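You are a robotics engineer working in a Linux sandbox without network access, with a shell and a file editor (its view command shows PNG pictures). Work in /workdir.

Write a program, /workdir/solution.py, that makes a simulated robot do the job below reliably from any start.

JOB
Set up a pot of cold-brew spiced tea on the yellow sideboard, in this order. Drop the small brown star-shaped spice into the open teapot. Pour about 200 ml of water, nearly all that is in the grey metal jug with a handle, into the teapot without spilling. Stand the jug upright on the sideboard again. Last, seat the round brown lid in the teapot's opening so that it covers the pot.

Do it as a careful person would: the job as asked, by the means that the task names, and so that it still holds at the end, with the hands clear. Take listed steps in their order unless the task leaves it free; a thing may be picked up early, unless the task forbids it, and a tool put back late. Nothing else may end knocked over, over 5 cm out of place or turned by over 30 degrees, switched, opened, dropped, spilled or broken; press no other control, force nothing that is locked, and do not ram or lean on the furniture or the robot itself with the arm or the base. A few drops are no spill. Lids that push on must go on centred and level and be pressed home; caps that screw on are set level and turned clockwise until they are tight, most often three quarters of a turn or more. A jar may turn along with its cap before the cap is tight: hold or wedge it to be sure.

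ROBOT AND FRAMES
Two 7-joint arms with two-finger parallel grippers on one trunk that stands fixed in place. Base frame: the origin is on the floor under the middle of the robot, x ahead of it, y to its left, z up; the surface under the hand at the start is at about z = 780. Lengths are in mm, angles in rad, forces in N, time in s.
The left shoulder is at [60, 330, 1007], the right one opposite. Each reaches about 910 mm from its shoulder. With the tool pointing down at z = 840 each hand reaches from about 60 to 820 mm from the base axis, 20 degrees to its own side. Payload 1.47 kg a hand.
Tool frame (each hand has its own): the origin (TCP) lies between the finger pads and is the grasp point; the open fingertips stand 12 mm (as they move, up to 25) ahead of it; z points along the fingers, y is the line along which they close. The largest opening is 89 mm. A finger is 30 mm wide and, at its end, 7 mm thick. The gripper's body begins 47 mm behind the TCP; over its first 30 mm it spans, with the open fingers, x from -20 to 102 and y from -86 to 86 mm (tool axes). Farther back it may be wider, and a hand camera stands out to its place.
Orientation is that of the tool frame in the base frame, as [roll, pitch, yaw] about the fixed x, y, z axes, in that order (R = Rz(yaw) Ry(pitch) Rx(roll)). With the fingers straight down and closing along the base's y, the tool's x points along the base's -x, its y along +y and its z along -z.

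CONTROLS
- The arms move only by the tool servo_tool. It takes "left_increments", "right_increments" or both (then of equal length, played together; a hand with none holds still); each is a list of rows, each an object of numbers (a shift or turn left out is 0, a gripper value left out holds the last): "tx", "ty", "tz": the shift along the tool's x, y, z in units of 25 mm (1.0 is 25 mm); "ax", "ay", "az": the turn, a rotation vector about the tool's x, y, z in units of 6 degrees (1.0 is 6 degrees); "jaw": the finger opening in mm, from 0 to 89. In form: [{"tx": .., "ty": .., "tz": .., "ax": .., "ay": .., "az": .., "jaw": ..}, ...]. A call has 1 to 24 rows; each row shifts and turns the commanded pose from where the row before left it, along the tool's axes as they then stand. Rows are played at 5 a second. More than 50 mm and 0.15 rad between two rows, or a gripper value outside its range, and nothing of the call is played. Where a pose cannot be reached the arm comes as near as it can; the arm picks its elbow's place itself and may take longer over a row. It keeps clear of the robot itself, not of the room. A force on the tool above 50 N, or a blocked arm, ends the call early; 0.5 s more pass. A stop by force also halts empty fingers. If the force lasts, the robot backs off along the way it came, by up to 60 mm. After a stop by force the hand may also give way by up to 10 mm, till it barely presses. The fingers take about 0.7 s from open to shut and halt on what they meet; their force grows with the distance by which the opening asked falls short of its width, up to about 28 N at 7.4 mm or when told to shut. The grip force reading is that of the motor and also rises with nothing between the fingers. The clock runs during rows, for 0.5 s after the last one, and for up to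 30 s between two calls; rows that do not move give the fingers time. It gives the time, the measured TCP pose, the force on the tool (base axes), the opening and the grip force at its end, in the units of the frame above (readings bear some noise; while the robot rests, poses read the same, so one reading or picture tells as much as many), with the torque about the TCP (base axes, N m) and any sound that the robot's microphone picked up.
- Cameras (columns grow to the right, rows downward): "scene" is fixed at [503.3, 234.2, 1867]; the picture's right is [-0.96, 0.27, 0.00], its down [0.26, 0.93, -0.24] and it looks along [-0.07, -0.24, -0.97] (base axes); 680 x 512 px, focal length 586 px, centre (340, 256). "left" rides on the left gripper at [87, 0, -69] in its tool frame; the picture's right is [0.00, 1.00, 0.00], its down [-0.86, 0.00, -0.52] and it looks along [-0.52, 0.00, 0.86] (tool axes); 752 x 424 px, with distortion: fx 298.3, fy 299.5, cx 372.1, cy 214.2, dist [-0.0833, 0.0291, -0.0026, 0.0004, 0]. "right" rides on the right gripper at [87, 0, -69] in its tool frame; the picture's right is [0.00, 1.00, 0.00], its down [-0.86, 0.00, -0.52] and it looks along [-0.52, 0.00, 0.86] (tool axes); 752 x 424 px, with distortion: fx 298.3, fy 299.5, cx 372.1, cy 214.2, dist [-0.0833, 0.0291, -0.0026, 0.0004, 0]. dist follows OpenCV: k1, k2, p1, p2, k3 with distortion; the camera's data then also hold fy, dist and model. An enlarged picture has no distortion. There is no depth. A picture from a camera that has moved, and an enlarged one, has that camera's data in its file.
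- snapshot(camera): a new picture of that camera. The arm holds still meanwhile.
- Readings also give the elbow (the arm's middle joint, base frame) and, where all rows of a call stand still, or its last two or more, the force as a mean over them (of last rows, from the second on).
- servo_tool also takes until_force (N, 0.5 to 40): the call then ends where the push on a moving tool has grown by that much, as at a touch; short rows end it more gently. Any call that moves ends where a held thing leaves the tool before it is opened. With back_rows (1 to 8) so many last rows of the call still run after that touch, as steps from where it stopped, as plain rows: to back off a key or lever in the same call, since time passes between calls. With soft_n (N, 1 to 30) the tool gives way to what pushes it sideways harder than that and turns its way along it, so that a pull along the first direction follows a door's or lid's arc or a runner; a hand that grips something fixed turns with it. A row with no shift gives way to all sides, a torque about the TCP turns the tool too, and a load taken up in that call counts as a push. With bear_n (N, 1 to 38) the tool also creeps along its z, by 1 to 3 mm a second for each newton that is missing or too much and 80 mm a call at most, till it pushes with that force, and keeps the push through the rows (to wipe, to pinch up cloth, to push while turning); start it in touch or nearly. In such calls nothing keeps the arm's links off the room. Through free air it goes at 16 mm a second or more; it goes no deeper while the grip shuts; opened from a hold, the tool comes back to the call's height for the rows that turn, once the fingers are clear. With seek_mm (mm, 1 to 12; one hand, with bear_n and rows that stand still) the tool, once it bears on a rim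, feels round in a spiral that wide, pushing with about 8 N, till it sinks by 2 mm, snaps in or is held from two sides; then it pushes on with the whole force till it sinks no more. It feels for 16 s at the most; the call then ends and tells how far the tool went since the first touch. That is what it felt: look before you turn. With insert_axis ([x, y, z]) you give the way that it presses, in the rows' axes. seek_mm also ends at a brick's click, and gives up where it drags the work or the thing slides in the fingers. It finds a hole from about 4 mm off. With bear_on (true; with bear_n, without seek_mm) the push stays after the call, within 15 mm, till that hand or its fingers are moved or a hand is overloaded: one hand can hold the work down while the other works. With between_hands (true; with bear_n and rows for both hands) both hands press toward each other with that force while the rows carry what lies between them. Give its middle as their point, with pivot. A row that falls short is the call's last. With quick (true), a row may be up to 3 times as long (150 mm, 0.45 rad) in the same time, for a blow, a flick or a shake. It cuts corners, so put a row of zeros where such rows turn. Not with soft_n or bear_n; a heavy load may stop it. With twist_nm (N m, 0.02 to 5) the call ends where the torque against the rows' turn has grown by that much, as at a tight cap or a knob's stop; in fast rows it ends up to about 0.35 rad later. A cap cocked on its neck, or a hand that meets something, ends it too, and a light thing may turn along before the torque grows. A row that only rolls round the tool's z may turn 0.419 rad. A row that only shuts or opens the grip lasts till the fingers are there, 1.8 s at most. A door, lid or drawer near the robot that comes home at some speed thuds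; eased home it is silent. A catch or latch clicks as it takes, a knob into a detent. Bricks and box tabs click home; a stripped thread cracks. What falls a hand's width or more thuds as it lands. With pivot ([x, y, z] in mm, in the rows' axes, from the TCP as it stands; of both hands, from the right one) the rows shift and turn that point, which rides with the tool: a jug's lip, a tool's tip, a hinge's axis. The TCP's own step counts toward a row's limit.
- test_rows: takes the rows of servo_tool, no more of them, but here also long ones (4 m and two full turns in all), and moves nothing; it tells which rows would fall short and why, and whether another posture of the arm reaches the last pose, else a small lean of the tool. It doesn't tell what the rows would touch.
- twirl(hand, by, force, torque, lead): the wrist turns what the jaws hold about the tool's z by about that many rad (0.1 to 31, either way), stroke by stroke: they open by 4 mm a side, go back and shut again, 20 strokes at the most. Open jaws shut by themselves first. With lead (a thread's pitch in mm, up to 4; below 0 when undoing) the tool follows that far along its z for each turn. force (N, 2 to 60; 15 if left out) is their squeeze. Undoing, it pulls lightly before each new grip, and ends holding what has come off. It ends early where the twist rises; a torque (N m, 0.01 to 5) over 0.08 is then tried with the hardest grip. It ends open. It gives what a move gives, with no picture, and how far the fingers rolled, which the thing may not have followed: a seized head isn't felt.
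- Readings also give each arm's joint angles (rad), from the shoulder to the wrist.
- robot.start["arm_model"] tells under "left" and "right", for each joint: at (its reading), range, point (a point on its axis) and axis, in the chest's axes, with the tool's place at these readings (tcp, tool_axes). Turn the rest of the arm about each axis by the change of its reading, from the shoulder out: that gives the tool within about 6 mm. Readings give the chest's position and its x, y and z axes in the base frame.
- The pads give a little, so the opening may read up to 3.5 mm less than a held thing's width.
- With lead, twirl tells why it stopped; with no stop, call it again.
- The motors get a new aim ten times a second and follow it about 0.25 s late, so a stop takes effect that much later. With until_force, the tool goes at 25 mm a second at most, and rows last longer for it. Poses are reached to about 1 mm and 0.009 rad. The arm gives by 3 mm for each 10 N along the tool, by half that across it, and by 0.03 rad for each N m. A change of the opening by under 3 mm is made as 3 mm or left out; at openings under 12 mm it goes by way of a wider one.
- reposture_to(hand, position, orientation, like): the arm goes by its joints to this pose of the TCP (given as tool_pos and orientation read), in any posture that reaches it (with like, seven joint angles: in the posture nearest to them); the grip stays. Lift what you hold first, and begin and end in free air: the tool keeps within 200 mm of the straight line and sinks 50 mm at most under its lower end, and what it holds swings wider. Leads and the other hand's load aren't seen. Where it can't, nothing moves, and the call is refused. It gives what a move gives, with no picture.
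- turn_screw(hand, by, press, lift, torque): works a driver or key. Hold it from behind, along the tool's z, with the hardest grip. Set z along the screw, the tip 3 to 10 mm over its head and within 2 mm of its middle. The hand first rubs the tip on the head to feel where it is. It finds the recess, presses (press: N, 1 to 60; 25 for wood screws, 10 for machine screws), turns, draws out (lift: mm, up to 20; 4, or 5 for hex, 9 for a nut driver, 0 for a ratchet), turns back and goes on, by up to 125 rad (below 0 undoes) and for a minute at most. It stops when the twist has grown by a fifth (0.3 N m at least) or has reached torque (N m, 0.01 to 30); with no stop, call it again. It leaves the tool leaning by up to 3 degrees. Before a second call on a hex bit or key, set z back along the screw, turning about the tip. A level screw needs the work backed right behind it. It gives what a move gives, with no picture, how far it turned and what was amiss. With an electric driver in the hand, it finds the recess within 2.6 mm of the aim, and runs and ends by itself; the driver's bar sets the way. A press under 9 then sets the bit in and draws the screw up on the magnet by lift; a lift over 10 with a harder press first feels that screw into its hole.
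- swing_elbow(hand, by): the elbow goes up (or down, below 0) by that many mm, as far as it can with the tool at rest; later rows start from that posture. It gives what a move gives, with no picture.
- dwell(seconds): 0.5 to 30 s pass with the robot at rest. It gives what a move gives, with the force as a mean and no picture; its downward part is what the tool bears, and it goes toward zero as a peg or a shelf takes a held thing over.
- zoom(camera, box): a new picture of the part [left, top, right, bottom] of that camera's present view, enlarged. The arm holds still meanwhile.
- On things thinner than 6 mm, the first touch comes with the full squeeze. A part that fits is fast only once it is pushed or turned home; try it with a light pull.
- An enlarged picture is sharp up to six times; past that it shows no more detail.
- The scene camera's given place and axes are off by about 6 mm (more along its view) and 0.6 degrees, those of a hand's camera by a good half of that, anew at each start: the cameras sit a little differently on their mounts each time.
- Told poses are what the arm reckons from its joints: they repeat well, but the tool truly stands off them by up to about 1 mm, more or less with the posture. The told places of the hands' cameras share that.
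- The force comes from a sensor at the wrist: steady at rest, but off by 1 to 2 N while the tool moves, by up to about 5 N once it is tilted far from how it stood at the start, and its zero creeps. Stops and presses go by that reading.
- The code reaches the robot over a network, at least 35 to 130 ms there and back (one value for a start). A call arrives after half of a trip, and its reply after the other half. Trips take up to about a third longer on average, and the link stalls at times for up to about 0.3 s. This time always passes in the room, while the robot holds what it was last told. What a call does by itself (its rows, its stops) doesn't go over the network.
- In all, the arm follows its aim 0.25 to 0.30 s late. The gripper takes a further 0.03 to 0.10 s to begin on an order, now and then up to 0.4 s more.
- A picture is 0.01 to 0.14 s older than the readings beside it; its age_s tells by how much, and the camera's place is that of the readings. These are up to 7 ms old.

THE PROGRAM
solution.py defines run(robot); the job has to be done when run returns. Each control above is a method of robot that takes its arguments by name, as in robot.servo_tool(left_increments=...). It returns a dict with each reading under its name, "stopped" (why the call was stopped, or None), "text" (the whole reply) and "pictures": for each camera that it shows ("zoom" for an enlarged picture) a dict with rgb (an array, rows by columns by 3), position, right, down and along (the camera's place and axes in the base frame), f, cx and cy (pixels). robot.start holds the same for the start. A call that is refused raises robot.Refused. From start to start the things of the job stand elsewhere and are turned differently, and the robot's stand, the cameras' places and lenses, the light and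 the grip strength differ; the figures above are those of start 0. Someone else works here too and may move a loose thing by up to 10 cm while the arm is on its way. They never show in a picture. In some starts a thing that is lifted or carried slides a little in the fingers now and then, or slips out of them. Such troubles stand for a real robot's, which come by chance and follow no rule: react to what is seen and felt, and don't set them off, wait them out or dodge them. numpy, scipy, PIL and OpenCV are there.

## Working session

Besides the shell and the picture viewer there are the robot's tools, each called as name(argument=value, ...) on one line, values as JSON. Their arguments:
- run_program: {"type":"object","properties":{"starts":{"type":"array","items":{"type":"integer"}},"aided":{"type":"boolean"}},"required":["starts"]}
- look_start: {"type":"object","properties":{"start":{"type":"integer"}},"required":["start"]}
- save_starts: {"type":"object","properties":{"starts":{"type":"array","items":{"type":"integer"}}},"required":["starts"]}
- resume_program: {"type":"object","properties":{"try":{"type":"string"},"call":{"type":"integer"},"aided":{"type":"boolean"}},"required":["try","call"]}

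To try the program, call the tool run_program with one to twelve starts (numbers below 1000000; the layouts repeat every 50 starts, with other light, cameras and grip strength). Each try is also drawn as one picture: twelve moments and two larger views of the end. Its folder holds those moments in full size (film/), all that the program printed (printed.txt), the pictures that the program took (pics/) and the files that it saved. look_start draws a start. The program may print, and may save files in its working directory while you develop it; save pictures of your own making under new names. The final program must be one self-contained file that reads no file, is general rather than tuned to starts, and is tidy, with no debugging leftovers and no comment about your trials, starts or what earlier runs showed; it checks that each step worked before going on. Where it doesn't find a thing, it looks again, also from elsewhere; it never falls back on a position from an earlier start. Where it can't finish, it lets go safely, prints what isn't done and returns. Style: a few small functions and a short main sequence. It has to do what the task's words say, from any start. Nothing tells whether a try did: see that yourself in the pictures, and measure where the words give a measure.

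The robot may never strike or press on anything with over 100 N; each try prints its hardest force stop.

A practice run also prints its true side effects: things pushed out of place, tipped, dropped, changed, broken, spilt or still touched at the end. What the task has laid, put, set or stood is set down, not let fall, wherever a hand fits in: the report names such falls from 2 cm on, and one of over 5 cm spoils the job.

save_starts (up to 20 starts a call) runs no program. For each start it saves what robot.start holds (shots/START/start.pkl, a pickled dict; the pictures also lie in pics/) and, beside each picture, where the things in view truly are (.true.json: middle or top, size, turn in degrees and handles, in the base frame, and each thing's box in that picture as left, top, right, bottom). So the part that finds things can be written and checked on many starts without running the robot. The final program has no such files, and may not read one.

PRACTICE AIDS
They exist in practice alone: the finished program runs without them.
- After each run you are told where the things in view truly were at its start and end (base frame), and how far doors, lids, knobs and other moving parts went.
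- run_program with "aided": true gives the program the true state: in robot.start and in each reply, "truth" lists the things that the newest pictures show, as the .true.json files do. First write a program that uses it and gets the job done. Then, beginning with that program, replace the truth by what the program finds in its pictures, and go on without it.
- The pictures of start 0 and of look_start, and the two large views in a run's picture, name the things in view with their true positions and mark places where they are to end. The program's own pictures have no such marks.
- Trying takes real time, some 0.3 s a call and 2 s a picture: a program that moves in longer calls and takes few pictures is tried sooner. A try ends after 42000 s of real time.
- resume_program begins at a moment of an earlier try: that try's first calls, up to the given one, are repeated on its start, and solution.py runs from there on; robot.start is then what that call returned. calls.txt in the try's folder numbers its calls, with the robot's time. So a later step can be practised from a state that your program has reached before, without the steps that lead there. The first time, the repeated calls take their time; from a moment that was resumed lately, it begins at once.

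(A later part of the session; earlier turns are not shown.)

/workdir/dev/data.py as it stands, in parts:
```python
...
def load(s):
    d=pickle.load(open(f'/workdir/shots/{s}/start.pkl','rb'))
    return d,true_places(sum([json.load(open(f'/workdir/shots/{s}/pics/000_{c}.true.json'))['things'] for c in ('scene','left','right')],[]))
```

run_program(starts=[54,57,59,60,61,63,64,65,66,68,69,70], aided=true)

```text
start 54: the program ran to its end; ended at 193 s after 110 calls; force stops 0; side effects: none; picture: runs/027_start54/film.png
truly, at the start (base frame, mm): star anise middle [312.0, 20.0, 784.0], turned -61.0 degrees; teapot middle [506.0, -30.0, 839.0], turned 0.0 degrees; pewter jug middle [433.0, -176.0, 850.0], turned 12.0 degrees; yellow sideboard top top [505.0, 255.0, 780.0], turned -90.0 degrees; teapot lid middle [538.0, 103.0, 800.0], turned 79.0 degrees; parsley plant middle [450.0, 280.0, 889.0], turned -90.0 degrees; right buffet lamp middle [510.0, -420.0, 1180.0], turned 180.0 degrees
truly, at the end (base frame, mm): teapot middle [506.0, -30.0, 839.0], turned 0.0 degrees; pewter jug middle [431.0, -176.0, 850.0], turned 16.0 degrees; yellow sideboard top top [505.0, 255.0, 780.0], turned -90.0 degrees; teapot lid middle [509.0, -30.0, 909.0], turned -159.0 degrees; right buffet lamp middle [510.0, -420.0, 1180.0], turned 180.0 degrees; parsley plant middle [450.0, 280.0, 889.0], turned -90.0 degrees; fruit bowl middle [430.0, 500.0, 816.0], turned -90.0 degrees
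truly, parts that move: yellow sideboard linen drawer slides from 0 (shut) to 323 (open) mm: 0 at the start, 0 to 0 on the way, 0 at the end; yellow sideboard ring drawer slides from 0 (shut) to 323 (open) mm: 0 at the start, 0 to 0 on the way, 0 at the end
touch -3.0 (0, 0, np.float64(-170.8922276173191)) [0.2 0.9 0.9]
asked 26 28.8 7.0
   [held] star [ 1.1 -0.4 19. ] tilt 20 turn [  0. -20.] w 28.8 t 55.6
   [truth] star [ 465.    6. 1060.] -> [495. -53. 793.] yaw 71.0 -141.0 tilt 174 t 63.5
heading -6 1 pinch (0, 0, np.float64(34.50000000000001)) handle 12.0
   [held] jug [ 20.3 -29.8  47.8] tilt 0 turn [-0.1 -0.1] w 11.2 t 94.8
   [held] jug [ 19.6 -29.4  47.7] tilt 1 turn [ 0.1 -0.3] w 11.2 t 100.6
   [held] jug [ 19.4 -29.9  47.4] tilt 54 turn [-54.6   0.2] w 11.2 t 106.1
   [held] jug [ 20.2 -30.   47.9] tilt 60 turn [-60.2  -0.3] w 11.2 t 110.1
   [truth] star [495. -53. 793.] -> [494. -58. 813.] yaw -141.0 -142.0 tilt 180 t 122.6
put back True [ 0.4 -0.5  0.4] [ 0.2  0.  -2.8]
POURED 2.20
   [truth] jug [ 593.5  -42.6 1069. ] -> [ 408.4 -182.5  921. ] yaw 74.0 16.0 tilt 0 t 139.0
width 19.9 left (0, 8, np.float64(49.59717206980576))
   [held] lid [ 3.7  0.5 40.4] tilt 0 turn [0.2 8. ] w 19.9 t 166.6
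   [held] lid [-1.4 -0.1 39.6] tilt 28 turn [  0.3 -20. ] w 19.9 t 172.5
lid in hand [ 2.  -0.1 40.2] 28
seat 0.355710900134909 [0.2 0.6 1.4]
   [truth] lid [ 431.   33. 1033.] -> [509. -30. 899.] yaw -6.0 -159.0 tilt 0 t 189.7

start 57: the program ran to its end; ended at 180 s after 108 calls; force stops 0; side effects: none; picture: runs/027_start57/film.png
truly, at the start (base frame, mm): star anise middle [306.0, -23.0, 784.0], turned 43.0 degrees; teapot middle [575.0, 36.0, 839.0], turned 11.0 degrees; pewter jug middle [400.0, -181.0, 850.0], turned -90.0 degrees; yellow sideboard top top [505.0, 355.0, 780.0], turned -90.0 degrees; teapot lid middle [413.0, 220.0, 800.0], turned 100.0 degrees; right buffet lamp middle [510.0, -320.0, 1180.0], turned 180.0 degrees; parsley plant middle [450.0, 380.0, 889.0], turned -90.0 degrees
truly, at the end (base frame, mm): teapot middle [575.0, 36.0, 839.0], turned 11.0 degrees; pewter jug middle [398.0, -178.0, 850.0], turned -95.0 degrees; yellow sideboard top top [505.0, 355.0, 780.0], turned -90.0 degrees; teapot lid middle [580.0, 37.0, 909.0], turned 133.0 degrees; right buffet lamp middle [510.0, -320.0, 1180.0], turned 180.0 degrees; parsley plant middle [450.0, 380.0, 889.0], turned -90.0 degrees
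truly, parts that move: yellow sideboard ring drawer slides from 0 (shut) to 323 (open) mm: 0 at the start, 0 to 0 on the way, 0 at the end; yellow sideboard linen drawer slides from 0 (shut) to 323 (open) mm: 0 at the start, 0 to 0 on the way, 0 at the end
touch -2.7999999999999545 (0, 0, np.float64(51.30380625875076)) [ 0.1 -0.4  1. ]
asked 29 30.8 3.3
   [held] star [ 1.5  0.2 19.7] tilt 19 turn [  0.4 -19.7] w 30.8 t 48.1
   [truth] star [ 533.    5. 1058.] -> [605.  54. 794.] yaw 27.0 68.0 tilt 0 t 56.2
heading -10 1 pinch (0, 0, np.float64(67.5)) handle -90.0
   [held] jug [-19.8 -30.3  47. ] tilt 0 turn [-0.4  0.1] w 11.2 t 88.1
   [held] jug [-19.5 -30.2  47.6] tilt 1 turn [ 0.3 -0.2] w 11.2 t 94.5
   [held] jug [-19.6 -30.4  47.8] tilt 54 turn [-54.6   0.3] w 11.2 t 99.9
   [held] jug [-19.5 -31.   47.4] tilt 60 turn [-60.4  -0.2] w 11.2 t 103.7
   [truth] star [605.  54. 794.] -> [543.  57. 813.] yaw 68.0 94.0 tilt 1 t 116.2
put back True [-0.6 -0.6  0.1] [ 0.4  0.5 -3. ]
POURED 1.76
   [truth] jug [ 663.    25.5 1069. ] -> [ 400.  -154.6  921. ] yaw -90.0 -95.0 tilt 0 t 133.0
width 19.2 left (0, 0, np.float64(-62.29300777432809))
   [held] lid [-0.3 -0.5 40. ] tilt 0 turn [0. 0.] w 19.2 t 161.8
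   [held] lid [-3.7  1.3 38.9] tilt 20 turn [ -0.4 -20. ] w 19.2 t 166.2
lid in hand [-0.3  1.3 39.5] 20
seat -0.10000000000002274 [-0.2  0.4  0.6]
   [truth] lid [ 488.   87. 1033.] -> [580.  37. 899.] yaw 132.0 133.0 tilt 0 t 176.7

start 59: the program ran to its end; ended at 187 s after 110 calls; force stops 0; side effects: none; picture: runs/027_start59/film.png
truly, at the start (base frame, mm): star anise middle [363.0, -162.0, 784.0], turned -158.0 degrees; teapot middle [563.0, 48.0, 839.0], turned -68.0 degrees; pewter jug middle [450.0, -181.0, 850.0], turned -90.0 degrees; yellow sideboard top top [555.0, 355.0, 780.0], turned -90.0 degrees; teapot lid middle [352.0, 106.0, 800.0], turned 57.0 degrees; right buffet lamp middle [560.0, -320.0, 1180.0], turned 180.0 degrees; parsley plant middle [500.0, 380.0, 889.0], turned -90.0 degrees
truly, at the end (base frame, mm): teapot middle [563.0, 48.0, 839.0], turned -68.0 degrees; pewter jug middle [451.0, -177.0, 850.0], turned -90.0 degrees; yellow sideboard top top [555.0, 355.0, 780.0], turned -90.0 degrees; teapot lid middle [565.0, 43.0, 909.0], turned 68.0 degrees; right buffet lamp middle [560.0, -320.0, 1180.0], turned 180.0 degrees; parsley plant middle [500.0, 380.0, 889.0], turned -90.0 degrees
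touch -0.8874969546889133 (0, 24, np.float64(178.99839872225303)) [-0.3 -0.1  0.6]
asked 26 28.3 9.1
   [held] star [11.1 -0.1 21.4] tilt 44 turn [ -0.1 -20.3] w 28.3 t 56.5
   [truth] star [ 526.   17. 1062.] -> [578.  71. 794.] yaw 67.0 110.0 tilt 0 t 64.8
heading -8 1 pinch (0, 0, np.float64(67.5)) handle -90.0
   [held] jug [-18.9 -29.6  48.3] tilt 0 turn [ 0.  -0.1] w 11.2 t 96.0
   [held] jug [-19.1 -29.6  47.6] tilt 0 turn [-0.   0.1] w 11.2 t 102.4
   [held] jug [-18.8 -29.7  48. ] tilt 54 turn [-54.5  -0.1] w 11.2 t 107.8
   [held] jug [-18.9 -29.6  48.2] tilt 60 turn [-60.1   0.1] w 11.2 t 112.5
   [held] jug [-17.5 -28.7  43. ] tilt 58 turn [-60.1   0.2] w 10.8 t 125.9
   [truth] star [578.  71. 794.] -> [524.  49. 814.] yaw 110.0 -134.0 tilt 9 t 125.9
put back False [-0.4  0.1 -4.2] [-0.1  0.1 -4.3]
POURED 1.86
   [truth] jug [ 644.    37.4 1072. ] -> [ 451.  -153.5  921. ] yaw -85.0 -90.0 tilt 0 t 142.5
   [truth] star [524.  49. 814.] -> [602.  52. 813.] yaw -134.0 -7.0 tilt 1 t 142.5
width 19.6 left (0, 0, np.float64(-37.48317940503278))
   [held] lid [ 0.1 -0.1 39.9] tilt 0 turn [-0.3 -0.2] w 19.6 t 170.4
   [held] lid [-3.2  0.2 40.1] tilt 20 turn [  0.1 -20. ] w 19.6 t 175.3
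lid in hand [ 0.2  0.2 40.7] 20
seat 0.0 [-0.3 -0.1 -0.1]
   [truth] lid [ 475.   95. 1032.] -> [565.  43. 899.] yaw 68.0 68.0 tilt 0 t 184.4

start 60: the program ran to its end; ended at 181 s after 108 calls; force stops 0; side effects: none; picture: runs/027_start60/film.png
truly, at the start (base frame, mm): star anise middle [255.0, 126.0, 784.0], turned 25.0 degrees; teapot middle [569.0, -84.0, 839.0], turned 58.0 degrees; pewter jug middle [237.0, -285.0, 850.0], turned -84.0 degrees; yellow sideboard top top [455.0, 255.0, 780.0], turned -90.0 degrees; teapot lid middle [374.0, 142.0, 800.0], turned -8.0 degrees; right buffet lamp pull chain middle [416.0, -420.0, 1247.0], slid to -0.0 (shut 0.0, open 18.0); right buffet lamp middle [460.0, -420.0, 1180.0], turned 180.0 degrees; parsley plant middle [400.0, 280.0, 889.0], turned -90.0 degrees
truly, at the end (base frame, mm): teapot middle [569.0, -84.0, 839.0], turned 58.0 degrees; pewter jug middle [238.0, -282.0, 850.0], turned -86.0 degrees; yellow sideboard top top [455.0, 255.0, 780.0], turned -90.0 degrees; teapot lid middle [572.0, -80.0, 909.0], turned -142.0 degrees; right buffet lamp pull chain middle [416.0, -420.0, 1247.0], slid to -0.0 (shut 0.0, open 18.0); right buffet lamp middle [460.0, -420.0, 1180.0], turned 180.0 degrees; parsley plant middle [400.0, 280.0, 889.0], turned -90.0 degrees; fruit bowl middle [380.0, 500.0, 816.0], turned -90.0 degrees
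truly, parts that move: right buffet lamp pull chain slides from 0 (shut) to 18 (open) mm: -0 at the start, -0 to -0 on the way, -0 at the end; yellow sideboard linen drawer slides from 0 (shut) to 323 (open) mm: 0 at the start, 0 to 0 on the way, 0 at the end; yellow sideboard ring drawer slides from 0 (shut) to 323 (open) mm: 0 at the start, 0 to 0 on the way, 0 at the end; yellow sideboard middle right door turns from 0 (shut) to 105 (open) degrees: 0 at the start, 0 to 0 on the way, 0 at the end
touch -3.3999999999999773 (0, 0, np.float64(-16.278134491641417)) [0.  0.1 1.1]
asked 29 31.3 3.9
   [held] star [ 1.  -0.2 19.3] tilt 20 turn [  0.2 -20.2] w 30.4 t 47.2
   [truth] star [ 527.  -43. 1059.] -> [573. -81. 794.] yaw -6.0 -17.0 tilt 0 t 56.5
heading -9 1 pinch (0, 0, np.float64(73.5)) handle -84.0
   [held] jug [-19.9 -29.1  48.2] tilt 0 turn [-0.5 -0.4] w 11.2 t 84.4
   [held] jug [-20.3 -29.8  47.5] tilt 1 turn [-0.   0.1] w 11.2 t 90.7
   [held] jug [-19.6 -28.5  47.6] tilt 54 turn [-54.   0.] w 11.2 t 96.1
   [held] jug [-19.6 -30.1  47.1] tilt 60 turn [-60.6  -0.1] w 11.2 t 99.8
   [truth] star [573. -81. 794.] -> [609. -64. 814.] yaw -17.0 -90.0 tilt 7 t 112.3
put back True [-0.1  0.4  4.1] [ 0.   0.  -4.6]
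POURED 2.01
   [truth] jug [ 654.6  -90.5 1069. ] -> [ 236.4 -258.6  921. ] yaw -89.0 -86.0 tilt 0 t 128.5
   [truth] star [609. -64. 814.] -> [588. -43. 814.] yaw -90.0 -137.0 tilt 1 t 128.5
width 19.6 left (0, 8, np.float64(-60.89662460948108))
   [held] lid [ 3.8 -0.6 38.4] tilt 0 turn [-0.3  8.2] w 19.6 t 156.7
   [held] lid [-0.9 -0.6 38.6] tilt 28 turn [  0.2 -19.9] w 19.6 t 161.4
lid in hand [ 2.5 -0.6 39.2] 28
seat -0.34428909986513645 [ 0.3 -0.6  0.4]
   [truth] lid [ 493.  -17. 1034.] -> [572. -80. 899.] yaw 14.0 -142.0 tilt 0 t 177.4

start 61: the program ran to its end; ended at 185 s after 109 calls; force stops 0; side effects: none; picture: runs/027_start61/film.png
truly, at the start (base frame, mm): star anise middle [326.0, -30.0, 784.0], turned -143.0 degrees; teapot middle [500.0, 73.0, 839.0], turned -90.0 degrees; pewter jug middle [400.0, -231.0, 850.0], turned -90.0 degrees; yellow sideboard top top [505.0, 305.0, 780.0], turned -90.0 degrees; teapot lid middle [293.0, 102.0, 800.0], turned 82.0 degrees; parsley plant middle [450.0, 330.0, 889.0], turned -90.0 degrees; right buffet lamp middle [510.0, -370.0, 1180.0], turned 180.0 degrees
truly, at the end (base frame, mm): teapot middle [500.0, 73.0, 839.0], turned -90.0 degrees; pewter jug middle [400.0, -229.0, 850.0], turned -94.0 degrees; yellow sideboard top top [505.0, 305.0, 780.0], turned -90.0 degrees; teapot lid middle [500.0, 69.0, 909.0], turned 96.0 degrees; right buffet lamp middle [510.0, -370.0, 1180.0], turned 180.0 degrees; parsley plant middle [450.0, 330.0, 889.0], turned -90.0 degrees; fruit bowl middle [430.0, 550.0, 816.0], turned -90.0 degrees
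touch -3.3999999999999773 (0, 0, np.float64(63.42697432456008)) [0.1 0.3 1.2]
asked 26 28.8 5.0
   [held] star [ 0.7  1.  19.3] tilt 20 turn [ -0.  -19.7] w 28.8 t 49.5
   [truth] star [ 458.   31. 1060.] -> [524.  69. 793.] yaw -164.0 130.0 tilt 174 t 57.9
heading -8 1 pinch (0, 0, np.float64(67.5)) handle -90.0
   [held] jug [-20.4 -29.   47.9] tilt 1 turn [-0.4 -0.2] w 11.2 t 88.4
   [held] jug [-21.  -28.7  48.9] tilt 0 turn [0.1 0. ] w 11.2 t 95.5
   [held] jug [-20.5 -28.7  48.8] tilt 55 turn [-55.   -0.1] w 11.2 t 101.2
   [held] jug [-20.8 -28.8  49. ] tilt 60 turn [-59.9   0. ] w 11.2 t 105.8
   [truth] star [524.  69. 793.] -> [533.  48. 814.] yaw 130.0 146.0 tilt 178 t 118.4
put back True [-0.6 -0.4  0.6] [-0.3 -0.2 -3. ]
POURED 2.17
   [truth] jug [ 586.6   59.5 1070. ] -> [ 401.6 -205.6  921. ] yaw -89.0 -94.0 tilt 0 t 136.7
width 19.6 left (0, 0, np.float64(-44.3663054421305))
   [held] lid [ 1.1 -0.6 40.3] tilt 0 turn [ 0.3 -0.1] w 19.6 t 166.5
   [held] lid [-2.9 -0.5 40. ] tilt 20 turn [ -0.2 -19.9] w 19.6 t 171.3
lid in hand [ 0.5 -0.5 40.6] 20
seat 0.6000000000000227 [-0.7  0.5  0.4]
   [truth] lid [ 413.  122. 1031.] -> [500.  69. 899.] yaw 94.0 96.0 tilt 0 t 182.0

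start 63: the program ran to its end; ended at 184 s after 110 calls; force stops 0; side effects: none; picture: runs/027_start63/film.png
truly, at the start (base frame, mm): star anise middle [370.0, 14.0, 784.0], turned 79.0 degrees; teapot middle [524.0, 64.0, 839.0], turned 94.0 degrees; pewter jug middle [563.0, -160.0, 850.0], turned 177.0 degrees; yellow sideboard top top [555.0, 255.0, 780.0], turned -90.0 degrees; teapot lid middle [371.0, 146.0, 800.0], turned 9.0 degrees; parsley plant middle [500.0, 280.0, 889.0], turned -90.0 degrees; right buffet lamp middle [560.0, -420.0, 1180.0], turned 180.0 degrees
truly, at the end (base frame, mm): teapot middle [524.0, 64.0, 839.0], turned 94.0 degrees; pewter jug middle [564.0, -161.0, 850.0], turned 173.0 degrees; yellow sideboard top top [555.0, 255.0, 780.0], turned -90.0 degrees; teapot lid middle [525.0, 68.0, 909.0], turned 55.0 degrees; parsley plant middle [500.0, 280.0, 889.0], turned -90.0 degrees; right buffet lamp middle [560.0, -420.0, 1180.0], turned 180.0 degrees; fruit bowl middle [480.0, 500.0, 816.0], turned -90.0 degrees
touch -3.1000000000000227 (0, 0, np.float64(-120.53084027575915)) [ 0.2 -0.1  0.6]
asked 26 29.1 6.1
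   [held] star [ 1.2 -0.6 18.7] tilt 20 turn [ -0.2 -20.4] w 29.1 t 52.1
   [truth] star [ 474.   96. 1061.] -> [525.  66. 794.] yaw 172.0 -171.0 tilt 0 t 60.3
heading 6 1 pinch (0, 0, np.float64(-25.50000000000003)) handle 177.0
   [held] jug [-19.8 -29.3  47.3] tilt 0 turn [-0.   0.1] w 11.2 t 88.4
   [held] jug [-20.1 -29.7  47.4] tilt 0 turn [-0.1  0.2] w 11.2 t 97.9
   [held] jug [-20.  -29.8  47.3] tilt 54 turn [-54.2   0. ] w 11.2 t 103.5
   [held] jug [-19.6 -29.5  47.6] tilt 60 turn [-60.7   0. ] w 11.2 t 107.4
   [truth] star [525.  66. 794.] -> [496.  39. 814.] yaw -171.0 -100.0 tilt 1 t 120.4
put back True [-1.1 -0.8 -0.1] [ 0.8  0.2 -2.6]
POURED 2.16
   [truth] jug [ 607.9   78.7 1070. ] -> [ 587.3 -163.9  921. ] yaw -75.0 173.0 tilt 0 t 139.6
width 19.5 left (0, 0, np.float64(-75.58853327196425))
   [held] lid [ 0.4 -0.2 40. ] tilt 0 turn [0.1 0.1] w 19.5 t 166.7
   [held] lid [-2.8 -0.2 39.5] tilt 20 turn [ -0.2 -20.2] w 19.5 t 171.6
lid in hand [ 0.6 -0.2 40.2] 20
seat -0.20000000000004547 [-0.4  0.1 -0.4]
   [truth] lid [ 434.  118. 1033.] -> [525.  68. 899.] yaw 55.0 55.0 tilt 0 t 180.8

start 64: the program ran to its end; ended at 172 s after 108 calls; force stops 0; side effects: none; picture: runs/027_start64/film.png
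truly, at the start (base frame, mm): star anise middle [297.0, 235.0, 784.0], turned -29.0 degrees; teapot middle [506.0, 70.0, 839.0], turned 0.0 degrees; pewter jug middle [485.0, -99.0, 850.0], turned -98.0 degrees; yellow sideboard top top [505.0, 355.0, 780.0], turned -90.0 degrees; teapot lid middle [553.0, 235.0, 800.0], turned -152.0 degrees; right buffet lamp middle [510.0, -320.0, 1180.0], turned 180.0 degrees; parsley plant middle [450.0, 380.0, 889.0], turned -90.0 degrees
truly, at the end (base frame, mm): teapot middle [506.0, 70.0, 839.0], turned 0.0 degrees; pewter jug middle [495.0, -98.0, 850.0], turned -94.0 degrees; yellow sideboard top top [505.0, 355.0, 780.0], turned -90.0 degrees; teapot lid middle [511.0, 70.0, 909.0], turned -141.0 degrees; right buffet lamp middle [510.0, -320.0, 1180.0], turned 180.0 degrees; parsley plant middle [450.0, 380.0, 889.0], turned -90.0 degrees
touch -3.1000000000000227 (0, 0, np.float64(-21.834733091180706)) [-0.4 -0.4  1.3]
asked 29 30.7 3.9
   [held] star [-1.   0.2 19.3] tilt 20 turn [  0.2 -19.7] w 30.7 t 47.5
   [truth] star [ 459.   99. 1059.] -> [535.  51. 794.] yaw -38.0 -14.0 tilt 0 t 55.0
heading -8 1 pinch (0, 0, np.float64(59.500000000000014)) handle -98.0
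   [held] jug [-18.8 -30.1  47.7] tilt 0 turn [-0.1  0. ] w 11.1 t 84.8
   [held] jug [-18.8 -30.2  46.8] tilt 0 turn [ 0.  -0.3] w 11.1 t 90.9
   [held] jug [-15.4 -26.4  55.8] tilt 57 turn [-54.6   0.3] w 10.0 t 96.2
   [held] jug [-15.9 -26.2  55.8] tilt 63 turn [-60.5   0. ] w 10.4 t 99.8
   [truth] star [535.  51. 794.] -> [516. 111. 814.] yaw -14.0 -172.0 tilt 1 t 112.2
put back True [-0.4 -0.3 14.5] [-0.5 -0.1 -3.8]
POURED 1.96
   [truth] jug [ 605.4   62.4 1068. ] -> [496.6 -74.6 921. ] yaw -86.0 -94.0 tilt 0 t 127.7
width 19.6 left (0, 0, np.float64(-40.90491925944556))
   [held] lid [ 1.3  0.2 40.7] tilt 0 turn [-0.  -0.1] w 19.6 t 156.7
   [held] lid [-2.7 -0.1 39.6] tilt 20 turn [ -0.1 -19.8] w 19.6 t 161.1
lid in hand [ 0.7 -0.1 40.2] 20
seat 0.5 [-0.5  0.3  0.5]
   [truth] lid [ 420.  122. 1032.] -> [511.  70. 899.] yaw -141.0 -141.0 tilt 0 t 170.0

start 65: the program ran to its end; ended at 194 s after 110 calls; force stops 0; side effects: buffet lamp right chain was changed; buffet lamp right chain was pressed out of turn; picture: runs/027_start65/film.png
truly, at the start (base frame, mm): star anise middle [311.0, -16.0, 784.0], turned 168.0 degrees; teapot middle [587.0, -72.0, 839.0], turned -128.0 degrees; pewter jug middle [298.0, -133.0, 850.0], turned 173.0 degrees; yellow sideboard top top [455.0, 305.0, 780.0], turned -90.0 degrees; teapot lid middle [374.0, 149.0, 800.0], turned -22.0 degrees; right buffet lamp middle [460.0, -370.0, 1180.0], turned 180.0 degrees; parsley plant middle [400.0, 330.0, 889.0], turned -90.0 degrees
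truly, at the end (base frame, mm): teapot middle [587.0, -72.0, 839.0], turned -128.0 degrees; pewter jug middle [302.0, -134.0, 850.0], turned 176.0 degrees; yellow sideboard top top [455.0, 305.0, 780.0], turned -90.0 degrees; teapot lid middle [586.0, -74.0, 909.0], turned -22.0 degrees; right buffet lamp middle [458.0, -374.0, 1180.0], turned -175.0 degrees; parsley plant middle [400.0, 330.0, 889.0], turned -90.0 degrees; fruit bowl middle [380.0, 550.0, 816.0], turned -90.0 degrees
touch -1.495046057519403 (0, 8, np.float64(51.35355000007154)) [0.3 0.  0.2]
asked 29 30.5 2.3
   [held] star [ 3.2 -0.7 20.6] tilt 28 turn [  0. -20.] w 30.0 t 49.1
   [truth] star [ 535.  -98. 1060.] -> [603. -51. 794.] yaw 140.0 -152.0 tilt 0 t 57.3
heading -9 1 pinch (0, 0, np.float64(195.5)) handle 173.0
   [held] jug [ 19.4 -29.8  47.6] tilt 0 turn [-0.  -0.1] w 11.2 t 90.0
   [held] jug [ 20.3 -29.2  48.3] tilt 0 turn [0.  0.3] w 11.2 t 98.2
   [held] jug [ 19.4 -29.8  47.8] tilt 54 turn [-54.5  -0.3] w 11.2 t 103.8
   [held] jug [ 19.9 -28.9  47.5] tilt 60 turn [-60.8  -0.1] w 11.2 t 108.5
   [truth] star [603. -51. 794.] -> [583. -34. 814.] yaw -152.0 -159.0 tilt 10 t 122.0
put back True [ 0.6 -0.5  0.1] [-0.5  0.2 -2.7]
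POURED 1.96
   [truth] jug [ 668.   -92.1 1069. ] -> [ 325.4 -135.6  921. ] yaw 70.0 176.0 tilt 0 t 141.4
   [truth] star [583. -34. 814.] -> [611. -45. 814.] yaw -159.0 -164.0 tilt 1 t 141.4
width 19.6 right (0, 0, np.float64(26.748376628631227))
   [held] lid [ 0.3  0.5 40.7] tilt 0 turn [0.3 0.1] w 19.6 t 175.8
   [held] lid [-3.6  0.  39.6] tilt 20 turn [ -0.1 -20.1] w 19.6 t 181.3
lid in hand [-0.2  0.  40.2] 20
seat 0.2999999999999545 [-0.1  0.3  0.2]
   [truth] lid [ 492. -120. 1032.] -> [586. -74. 899.] yaw -24.0 -22.0 tilt 0 t 190.9

start 66: the program ran to its end; ended at 184 s after 108 calls; force stops 0; side effects: none; picture: runs/027_start66/film.png
truly, at the start (base frame, mm): star anise middle [447.0, 179.0, 784.0], turned 98.0 degrees; teapot middle [645.0, 33.0, 839.0], turned -15.0 degrees; pewter jug middle [504.0, -154.0, 850.0], turned 169.0 degrees; yellow sideboard top top [555.0, 305.0, 780.0], turned -90.0 degrees; teapot lid middle [348.0, 283.0, 800.0], turned 106.0 degrees; parsley plant middle [500.0, 330.0, 889.0], turned -90.0 degrees; right buffet lamp middle [560.0, -370.0, 1180.0], turned 180.0 degrees
truly, at the end (base frame, mm): teapot middle [645.0, 33.0, 839.0], turned -15.0 degrees; pewter jug middle [506.0, -154.0, 850.0], turned 165.0 degrees; yellow sideboard top top [555.0, 305.0, 780.0], turned -90.0 degrees; teapot lid middle [650.0, 31.0, 909.0], turned -157.0 degrees; right buffet lamp middle [560.0, -370.0, 1180.0], turned 180.0 degrees; parsley plant middle [500.0, 330.0, 889.0], turned -90.0 degrees
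truly, parts that move: yellow sideboard linen drawer slides from 0 (shut) to 323 (open) mm: 0 at the start, 0 to 0 on the way, 0 at the end
touch -3.2000000000000455 (0, 0, np.float64(-81.30976614919055)) [-0.4  0.4  0.5]
asked 29 30.8 5.6
   [held] star [ 0.8  0.3 19.5] tilt 20 turn [  0.2 -20.2] w 30.8 t 47.7
   [truth] star [ 598.   58. 1061.] -> [671.  21. 793.] yaw 153.0 -52.0 tilt 174 t 55.5
heading -8 1 pinch (0, 0, np.float64(-33.499999999999986)) handle 169.0
   [held] jug [-19.5 -29.9  48.1] tilt 0 turn [-0.3 -0.1] w 11.2 t 85.6
   [held] jug [-20.5 -29.8  48. ] tilt 0 turn [-0.4 -0.2] w 11.2 t 93.9
   [held] jug [-19.4 -30.   47.7] tilt 54 turn [-54.4   0. ] w 11.2 t 99.2
   [held] jug [-19.6 -30.   47.7] tilt 60 turn [-60.1   0.3] w 11.2 t 102.8
   [truth] star [671.  21. 793.] -> [676.  18. 813.] yaw -52.0 -53.0 tilt 179 t 115.4
put back True [-0.6 -0.2  0.3] [ 0.3  0.4 -3. ]
POURED 2.13
   [truth] jug [ 733.6   22.5 1069. ] -> [ 528.7 -160.1  921. ] yaw -89.0 165.0 tilt 0 t 134.2
width 19.6 left (0, 0, np.float64(-129.2654857132936))
   [held] lid [ 0.  -0.4 40.4] tilt 0 turn [-0.1  0.1] w 19.6 t 163.8
   [held] lid [-3.6  0.  39.1] tilt 20 turn [  0.  -20.1] w 19.6 t 170.2
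lid in hand [-0.2  0.  39.8] 20
seat -0.39999999999997726 [-0.1 -0.2  0.1]
   [truth] lid [ 558.   80. 1033.] -> [650.  31. 899.] yaw -155.0 -157.0 tilt 0 t 181.3

start 68: the program ran to its end; ended at 176 s after 108 calls; force stops 0; side effects: none; picture: runs/027_start68/film.png
truly, at the start (base frame, mm): star anise middle [455.0, 259.0, 784.0], turned -45.0 degrees; teapot middle [574.0, 42.0, 839.0], turned 41.0 degrees; pewter jug middle [346.0, -42.0, 850.0], turned 5.0 degrees; yellow sideboard top top [505.0, 355.0, 780.0], turned -90.0 degrees; teapot lid middle [360.0, 169.0, 800.0], turned 97.0 degrees; parsley plant middle [450.0, 380.0, 889.0], turned -90.0 degrees; right buffet lamp middle [510.0, -320.0, 1180.0], turned 180.0 degrees
truly, at the end (base frame, mm): teapot middle [574.0, 42.0, 839.0], turned 41.0 degrees; pewter jug middle [342.0, -36.0, 850.0], turned 4.0 degrees; yellow sideboard top top [505.0, 355.0, 780.0], turned -90.0 degrees; teapot lid middle [577.0, 45.0, 909.0], turned 96.0 degrees; right buffet lamp middle [510.0, -320.0, 1180.0], turned 180.0 degrees; parsley plant middle [450.0, 380.0, 889.0], turned -90.0 degrees
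truly, parts that move: yellow sideboard ring drawer slides from 0 (shut) to 323 (open) mm: 0 at the start, 0 to 0 on the way, 0 at the end
touch -0.7874969546888906 (0, 24, np.float64(-85.20144533465805)) [-0.8  1.   1.1]
asked 29 31.1 2.7
   [held] star [11.3  0.3 20.9] tilt 44 turn [ -0.3 -20. ] w 31.1 t 47.3
   [truth] star [ 535.   67. 1062.] -> [605.  40. 794.] yaw 20.0 3.0 tilt 0 t 54.9
heading -9 1 pinch (0, 0, np.float64(162.5)) handle 5.0
   [held] jug [-19.8 -29.3  47.7] tilt 0 turn [-0.5  0.1] w 11.2 t 84.4
   [held] jug [-18.6 -27.3  54.2] tilt 3 turn [-0.2  0. ] w 10.8 t 91.3
   [held] jug [-19.3 -26.9  54.8] tilt 57 turn [-54.6   0. ] w 10.8 t 96.8
   [held] jug [-18.4 -27.8  53.9] tilt 62 turn [-60.    0.3] w 11.2 t 101.2
   [truth] star [605.  40. 794.] -> [617.  49. 815.] yaw 3.0 -48.0 tilt 8 t 114.2
put back True [-0.1 -0.4  8.1] [ 0.3  0.6 -3.5]
POURED 2.10
   [truth] jug [ 668.2   34.5 1069. ] -> [318.6 -37.6 921. ] yaw -88.0 4.0 tilt 0 t 130.8
   [truth] star [617.  49. 815.] -> [618.  55. 815.] yaw -48.0 -62.0 tilt 1 t 130.8
width 19.6 left (0, 0, np.float64(-28.227840118576744))
   [held] lid [-0.4  0.4 39.8] tilt 0 turn [0.1 0.4] w 19.6 t 158.4
   [held] lid [-4.  -0.1 39.2] tilt 20 turn [ -0.1 -19.9] w 19.6 t 162.5
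lid in hand [-0.6 -0.1 39.8] 20
seat -0.7999999999999545 [-0.1  0.1  0.2]
   [truth] lid [ 486.   94. 1033.] -> [577.  45. 899.] yaw 94.0 96.0 tilt 0 t 173.1

start 69: the program ran to its end; ended at 172 s after 109 calls; force stops 0; side effects: none; picture: runs/027_start69/film.png
truly, at the start (base frame, mm): star anise middle [478.0, -83.0, 784.0], turned 100.0 degrees; teapot middle [550.0, 116.0, 839.0], turned 40.0 degrees; pewter jug middle [295.0, -240.0, 850.0], turned -88.0 degrees; yellow sideboard top top [505.0, 305.0, 780.0], turned -90.0 degrees; teapot lid middle [304.0, 78.0, 800.0], turned -153.0 degrees; parsley plant middle [450.0, 330.0, 889.0], turned -90.0 degrees
truly, at the end (base frame, mm): teapot middle [550.0, 116.0, 839.0], turned 40.0 degrees; pewter jug middle [294.0, -237.0, 850.0], turned -92.0 degrees; yellow sideboard top top [505.0, 305.0, 780.0], turned -90.0 degrees; teapot lid middle [553.0, 117.0, 909.0], turned -131.0 degrees; right buffet lamp middle [510.0, -370.0, 1180.0], turned 180.0 degrees; parsley plant middle [450.0, 330.0, 889.0], turned -90.0 degrees; fruit bowl middle [430.0, 550.0, 816.0], turned -90.0 degrees
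touch -3.2000000000000455 (0, 0, np.float64(30.579226872489016)) [ 0.4 -0.4  0.7]
asked 26 28.8 6.2
   [held] star [-0.2 -0.9 19. ] tilt 20 turn [  0.1 -20. ] w 28.8 t 46.0
   [truth] star [ 509.   80. 1059.] -> [533. 141. 793.] yaw 113.0 -20.0 tilt 174 t 53.5
heading 2 1 pinch (0, 0, np.float64(69.5)) handle -88.0
   [held] jug [-19.8 -30.2  46.9] tilt 0 turn [ 0.2 -0.2] w 11.2 t 82.6
   [held] jug [-20.1 -29.8  47.6] tilt 0 turn [-0.1 -0.2] w 11.2 t 89.8
   [held] jug [-19.5 -29.6  47. ] tilt 54 turn [-54.3   0.2] w 11.2 t 95.2
   [held] jug [-20.2 -29.4  46.8] tilt 60 turn [-60.5   0.1] w 11.2 t 99.6
   [truth] star [533. 141. 793.] -> [533. 141. 813.] yaw -20.0 -19.0 tilt 179 t 112.7
put back True [-0.4  0.5  0.2] [ 0.   0.7 -3.1]
POURED 2.10
   [truth] jug [ 637.1  125.  1071. ] -> [ 294.8 -213.5  921. ] yaw -78.0 -92.0 tilt 0 t 129.7
width 19.2 left (0, 0, np.float64(-45.92404535277271))
   [held] lid [ 0.6 -0.1 40.1] tilt 0 turn [-0.1 -0.1] w 19.2 t 155.6
   [held] lid [-3.2 -0.2 39.5] tilt 20 turn [ -0.2 -20. ] w 19.2 t 159.8
lid in hand [ 0.2 -0.2 40.1] 20
seat 0.10000000000002274 [-0.2 -0.3  0.6]
   [truth] lid [ 458.  159. 1032.] -> [553. 117. 899.] yaw -129.0 -131.0 tilt 0 t 170.0

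start 70: the program ran to its end; ended at 209 s after 133 calls; force stops 0; side effects: none; picture: runs/027_start70/film.png
truly, at the start (base frame, mm): star anise middle [361.0, -28.0, 784.0], turned -123.0 degrees; teapot middle [576.0, 30.0, 839.0], turned 94.0 degrees; pewter jug middle [537.0, -193.0, 850.0], turned 5.0 degrees; yellow sideboard top top [505.0, 255.0, 780.0], turned -90.0 degrees; teapot lid middle [353.0, 59.0, 800.0], turned -8.0 degrees; parsley plant middle [450.0, 280.0, 889.0], turned -90.0 degrees; right buffet lamp middle [510.0, -420.0, 1180.0], turned -180.0 degrees
truly, at the end (base frame, mm): teapot middle [576.0, 30.0, 839.0], turned 94.0 degrees; pewter jug middle [530.0, -199.0, 850.0], turned 2.0 degrees; yellow sideboard top top [505.0, 255.0, 780.0], turned -90.0 degrees; teapot lid middle [576.0, 33.0, 909.0], turned 4.0 degrees; right buffet lamp middle [510.0, -420.0, 1180.0], turned -180.0 degrees; parsley plant middle [450.0, 280.0, 889.0], turned -90.0 degrees; fruit bowl middle [430.0, 500.0, 816.0], turned -90.0 degrees
touch -2.6000000000000227 (0, 0, np.float64(90.12350256675177)) [-1.  -0.5  1.6]
asked 29 30.4 2.8
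   [stop] 47.2 stopped in row 11 (right hand): the held thing left the tool; the commanded pose is now the measured one
drop_spice TROUBLE stopped in row 11 (right hand): the held thing left the tool; the commanded pose is now the measured one
touch -3.2999999999999545 (0, 0, np.float64(-79.8288457686727)) [-0.3 -0.3  0.5]
asked 26 28.8 5.3
   [held] star [ 0.7 -0.1 19.2] tilt 20 turn [ -0.2 -20.1] w 28.8 t 84.9
   [truth] star [ 526.   62. 1060.] -> [600.  32. 794.] yaw -8.0 -20.0 tilt 0 t 92.4
heading -10 1 pinch (0, 0, np.float64(27.500000000000007)) handle 5.0
   [held] jug [ 19.5 -29.8  48.6] tilt 0 turn [0.1 0.2] w 11.1 t 119.2
   [held] jug [ 19.4 -29.6  48.5] tilt 0 turn [-0.3 -0.2] w 11.1 t 126.6
   [held] jug [ 19.1 -30.1  48.2] tilt 54 turn [-54.6   0.1] w 11.1 t 132.1
   [held] jug [ 19.6 -30.3  47.7] tilt 60 turn [-60.   0.] w 11.1 t 135.7
   [held] jug [ 19.4 -31.3  43.3] tilt 58 turn [-60.   0.] w 11.1 t 148.2
   [truth] star [600.  32. 794.] -> [536.  39. 815.] yaw -20.0 -78.0 tilt 4 t 148.2
put back True [-1.1 -0.8  2.8] [-0.4  0.  -2.9]
POURED 2.08
   [truth] jug [ 653.6   17.1 1070. ] -> [ 506.5 -199.8  921. ] yaw 69.0 2.0 tilt 0 t 165.1
   [truth] star [536.  39. 815.] -> [599.  69. 814.] yaw -78.0 -87.0 tilt 1 t 165.1
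width 19.5 left (0, 0, np.float64(-42.754854412313215))
   [held] lid [-0.8  0.  39.5] tilt 0 turn [0.1 0. ] w 19.5 t 191.7
   [held] lid [-4.3 -0.2 39. ] tilt 20 turn [ -0.4 -20. ] w 19.5 t 195.8
lid in hand [-0.9 -0.1 39.6] 20
seat -0.39999999999997726 [-0.3  0.   0.2]
   [truth] lid [ 486.   85. 1032.] -> [576.  33. 899.] yaw 6.0 4.0 tilt 0 t 205.8
```

View /workdir/runs/027_start65/film.png

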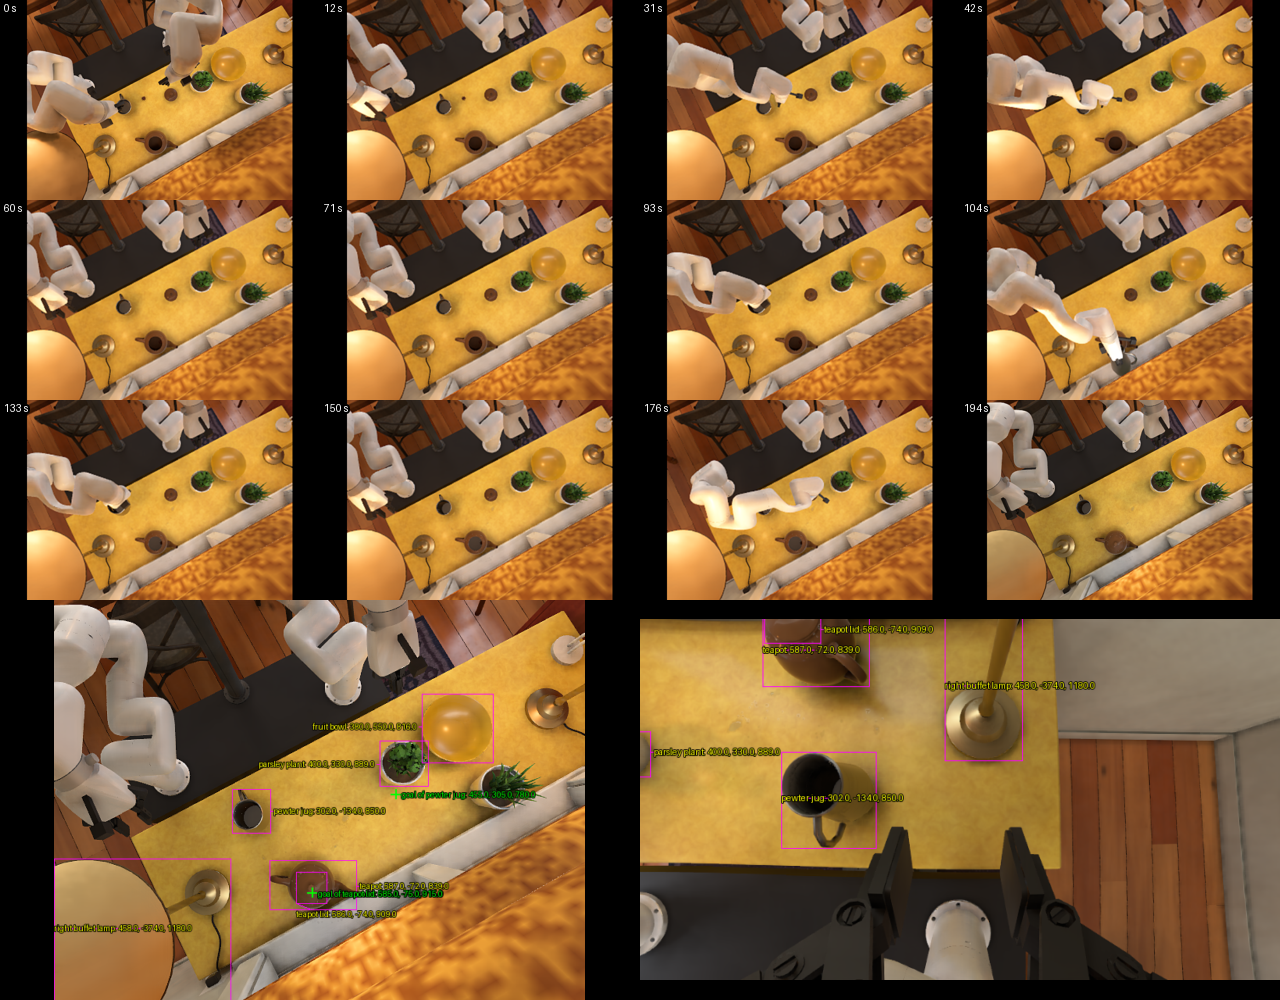

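```bash
cd /workdir && cut -c1-200 runs/027_start65/calls.txt | head -130; ls runs/027_start65/pics | head -100 | tr '\n' ' '
```

```text
1 5.5 s servo_tool
2 6.7 s servo_tool
3 12.2 s servo_tool
4 13.5 s servo_tool
5 15.0 s servo_tool
6 17.1 s servo_tool
7 17.2 s snapshot
8 19.4 s servo_tool
9 21.2 s servo_tool
10 23.3 s servo_tool
11 23.5 s snapshot
12 25.5 s servo_tool
13 26.8 s servo_tool
14 29.5 s servo_tool
15 30.8 s servo_tool
16 30.9 s snapshot
17 32.5 s servo_tool
18 32.6 s snapshot
19 33.5 s servo_tool
20 36.5 s servo_tool
21 38.5 s servo_tool
22 39.4 s servo_tool
23 40.5 s servo_tool
24 41.5 s servo_tool
25 42.4 s servo_tool
26 43.8 s servo_tool
27 46.7 s servo_tool
28 49.1 s servo_tool
29 49.3 s snapshot
30 51.0 s servo_tool
31 53.8 s servo_tool
32 54.9 s servo_tool
33 56.0 s servo_tool
34 57.3 s servo_tool
35 57.5 s snapshot
36 60.2 s servo_tool
37 61.1 s servo_tool
38 63.1 s servo_tool
39 63.2 s snapshot
40 65.3 s servo_tool
41 66.6 s servo_tool
42 68.5 s servo_tool
43 68.7 s snapshot
44 70.6 s servo_tool
45 71.9 s servo_tool
46 77.4 s servo_tool
47 79.1 s servo_tool
48 80.0 s servo_tool
49 80.1 s snapshot
50 81.2 s servo_tool
51 81.4 s snapshot
52 82.3 s servo_tool
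53 85.8 s servo_tool
54 87.1 s servo_tool
55 88.4 s servo_tool
56 90.0 s dwell
57 90.1 s snapshot
58 92.8 s servo_tool
59 98.2 s servo_tool
60 98.3 s snapshot
61 103.8 s servo_tool
62 103.9 s snapshot
63 105.8 s servo_tool
64 108.5 s dwell
65 108.7 s snapshot
66 115.0 s servo_tool
67 117.1 s dwell
68 119.4 s servo_tool
69 122.0 s dwell
70 122.2 s snapshot
71 127.1 s servo_tool
72 128.0 s servo_tool
73 132.8 s servo_tool
74 134.5 s servo_tool
75 138.5 s servo_tool
76 139.8 s servo_tool
77 141.4 s servo_tool
78 141.6 s snapshot
79 147.1 s servo_tool
80 148.8 s servo_tool
81 149.7 s servo_tool
82 151.6 s servo_tool
83 151.7 s snapshot
84 153.8 s servo_tool
85 155.1 s servo_tool
86 157.8 s servo_tool
87 157.9 s snapshot
88 160.0 s servo_tool
89 162.1 s servo_tool
90 165.6 s servo_tool
91 166.9 s servo_tool
92 167.0 s snapshot
93 168.3 s servo_tool
94 168.5 s snapshot
95 169.5 s servo_tool
96 173.0 s servo_tool
97 174.3 s servo_tool
98 175.8 s servo_tool
99 175.9 s snapshot
100 178.6 s servo_tool
101 181.3 s servo_tool
102 181.4 s snapshot
103 183.3 s servo_tool
104 184.2 s servo_tool
105 187.1 s servo_tool
106 188.4 s servo_tool
107 189.4 s servo_tool
108 190.9 s servo_tool
109 191.1 s snapshot
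110 193.8 s servo_tool
000_left.json 000_left.png 000_right.json 000_right.png 000_scene.json 000_scene.png 009_left.json 009_left.png 014_right.json 014_right.png 021_right.json 021_right.png 023_right.json 023_right.png 037_right.json 037_right.png 044_right.json 044_right.png 049_left.json 049_left.png 054_right.json 054_right.png 062_right.json 062_right.png 064_right.json 064_right.png 071_right.json 071_right.png 076_right.json 076_right.png 079_right.json 079_right.png 082_right.json 082_right.png 089_right.json 089_right.png 099_right.json 099_right.png 105_left.json 105_left.png 110_right.json 110_right.png 116_right.json 116_right.png 118_right.json 118_right.png 124_right.json 124_right.png 127_right.json 127_right.png 135_right.json 135_right.png 
```

```bash
cd /workdir && cat dev/kin.py; python - <<'E'
import pickle
d=pickle.load(open('shots/15/start.pkl','rb'))
import pprint; pprint.pprint(d['arm_model']['right'])
E
cat shots/15/pics/000_scene.true.json | python -c "
import json,sys
for t in json.load(sys.stdin)['things']:
    if 'lamp' in t['name'] or 'chive' in t['name']: print(t)"; grep -l "pull chain" shots/*/pics/*.true.json | head -3
```

```text
class Kin:
    def __init__(s,start,hand):
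        m=start['arm_model'][hand]; s.at=np.array(m['at']); s.rng=np.array(m['range'])
        C=np.array(start['chest axes']).T; c=np.array(start['chest position'])
        s.pt=np.array(m['point'])@C.T+c; s.ax=np.array(m['axis'])@C.T; s.ax/=np.linalg.norm(s.ax,axis=1)[:,None]
        s.tcp=C@np.array(m['tcp'])+c; s.R=C@np.array(m['tool_axes']).T
    def fk(s,q):
        R=np.eye(3); t=np.zeros(3); P=[];A=[]
        for Q,p,a in zip(Rot.from_rotvec(s.ax*(q-s.at)[:,None]).as_matrix(),s.pt,s.ax):
            P.append(R@p+t); A.append(R@a)
            t=t+R@(p-Q@p); R=R@Q
        return R@s.tcp+t,R@s.R,np.array(P),np.array(A)
    def ik(s,p,R,q,n=60):
        q=q.copy()
        for i in range(n):
            P,Q,pts,ax=s.fk(q)
            e=np.r_[(p-P)/300,Rot.from_matrix(R@Q.T).as_rotvec()]
            if np.abs(e).max()<1e-3: return q
            J=np.vstack([np.cross(ax,P-pts).T/300,ax.T])
            d=J.T@np.linalg.solve(J@J.T+1e-3*np.eye(6),e)
            q=np.clip(q+d*min(1,0.3/np.abs(d).max()),s.rng[:,0]+.03,s.rng[:,1]-.03)
        return None
{'at': [1.06884, -0.41905, -0.38362, 1.87518, -0.15376, 1.65597, -2.4384],
 'axis': [[0.0, 0.0, 1.0],
          [-0.8767, 0.4811, 0.0],
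          [-0.1958, -0.3567, 0.9135],
          [-0.6484, 0.7459, 0.1523],
          [0.7605, 0.6436, 0.0862],
          [-0.6459, 0.7634, -0.0003],
          [0.001, 0.0004, -1.0]],
 'point': [[60.0, -330.0, 0.0],
           [60.0, -330.0, 0.0],
           [2.6, -434.5, 267.6],
           [41.3, -405.0, 287.5],
           [304.4, -197.9, 393.3],
           [304.4, -197.9, 393.3],
           [362.5, -148.7, 296.4]],
 'range': [[-3.05433, 3.05433],
           [-2.02458, 2.05949],
           [-3.05433, 3.05433],
           [-0.05236, 3.15905],
           [-3.05433, 3.05433],
           [-1.65806, 3.10669],
           [-3.05433, 3.05433]],
 'slides': [False, False, False, False, False, False, False],
 'tcp': [362.6, -148.7, 146.6],
 'tool_axes': [[-1.0, 0.001, -0.001],
               [0.001, 1.0, 0.0004],
               [0.001, 0.0004, -1.0]]}
{'name': 'right buffet lamp', 'centre': [460.0, -370.0, 1180.0], 'size': [270.0, 257.0, 800.0], 'yaw': 180.0, 'tilt': 0, 'foot_top_z': [780.0, 1580.0], 'box': [542, 131, 680, 337]}
```

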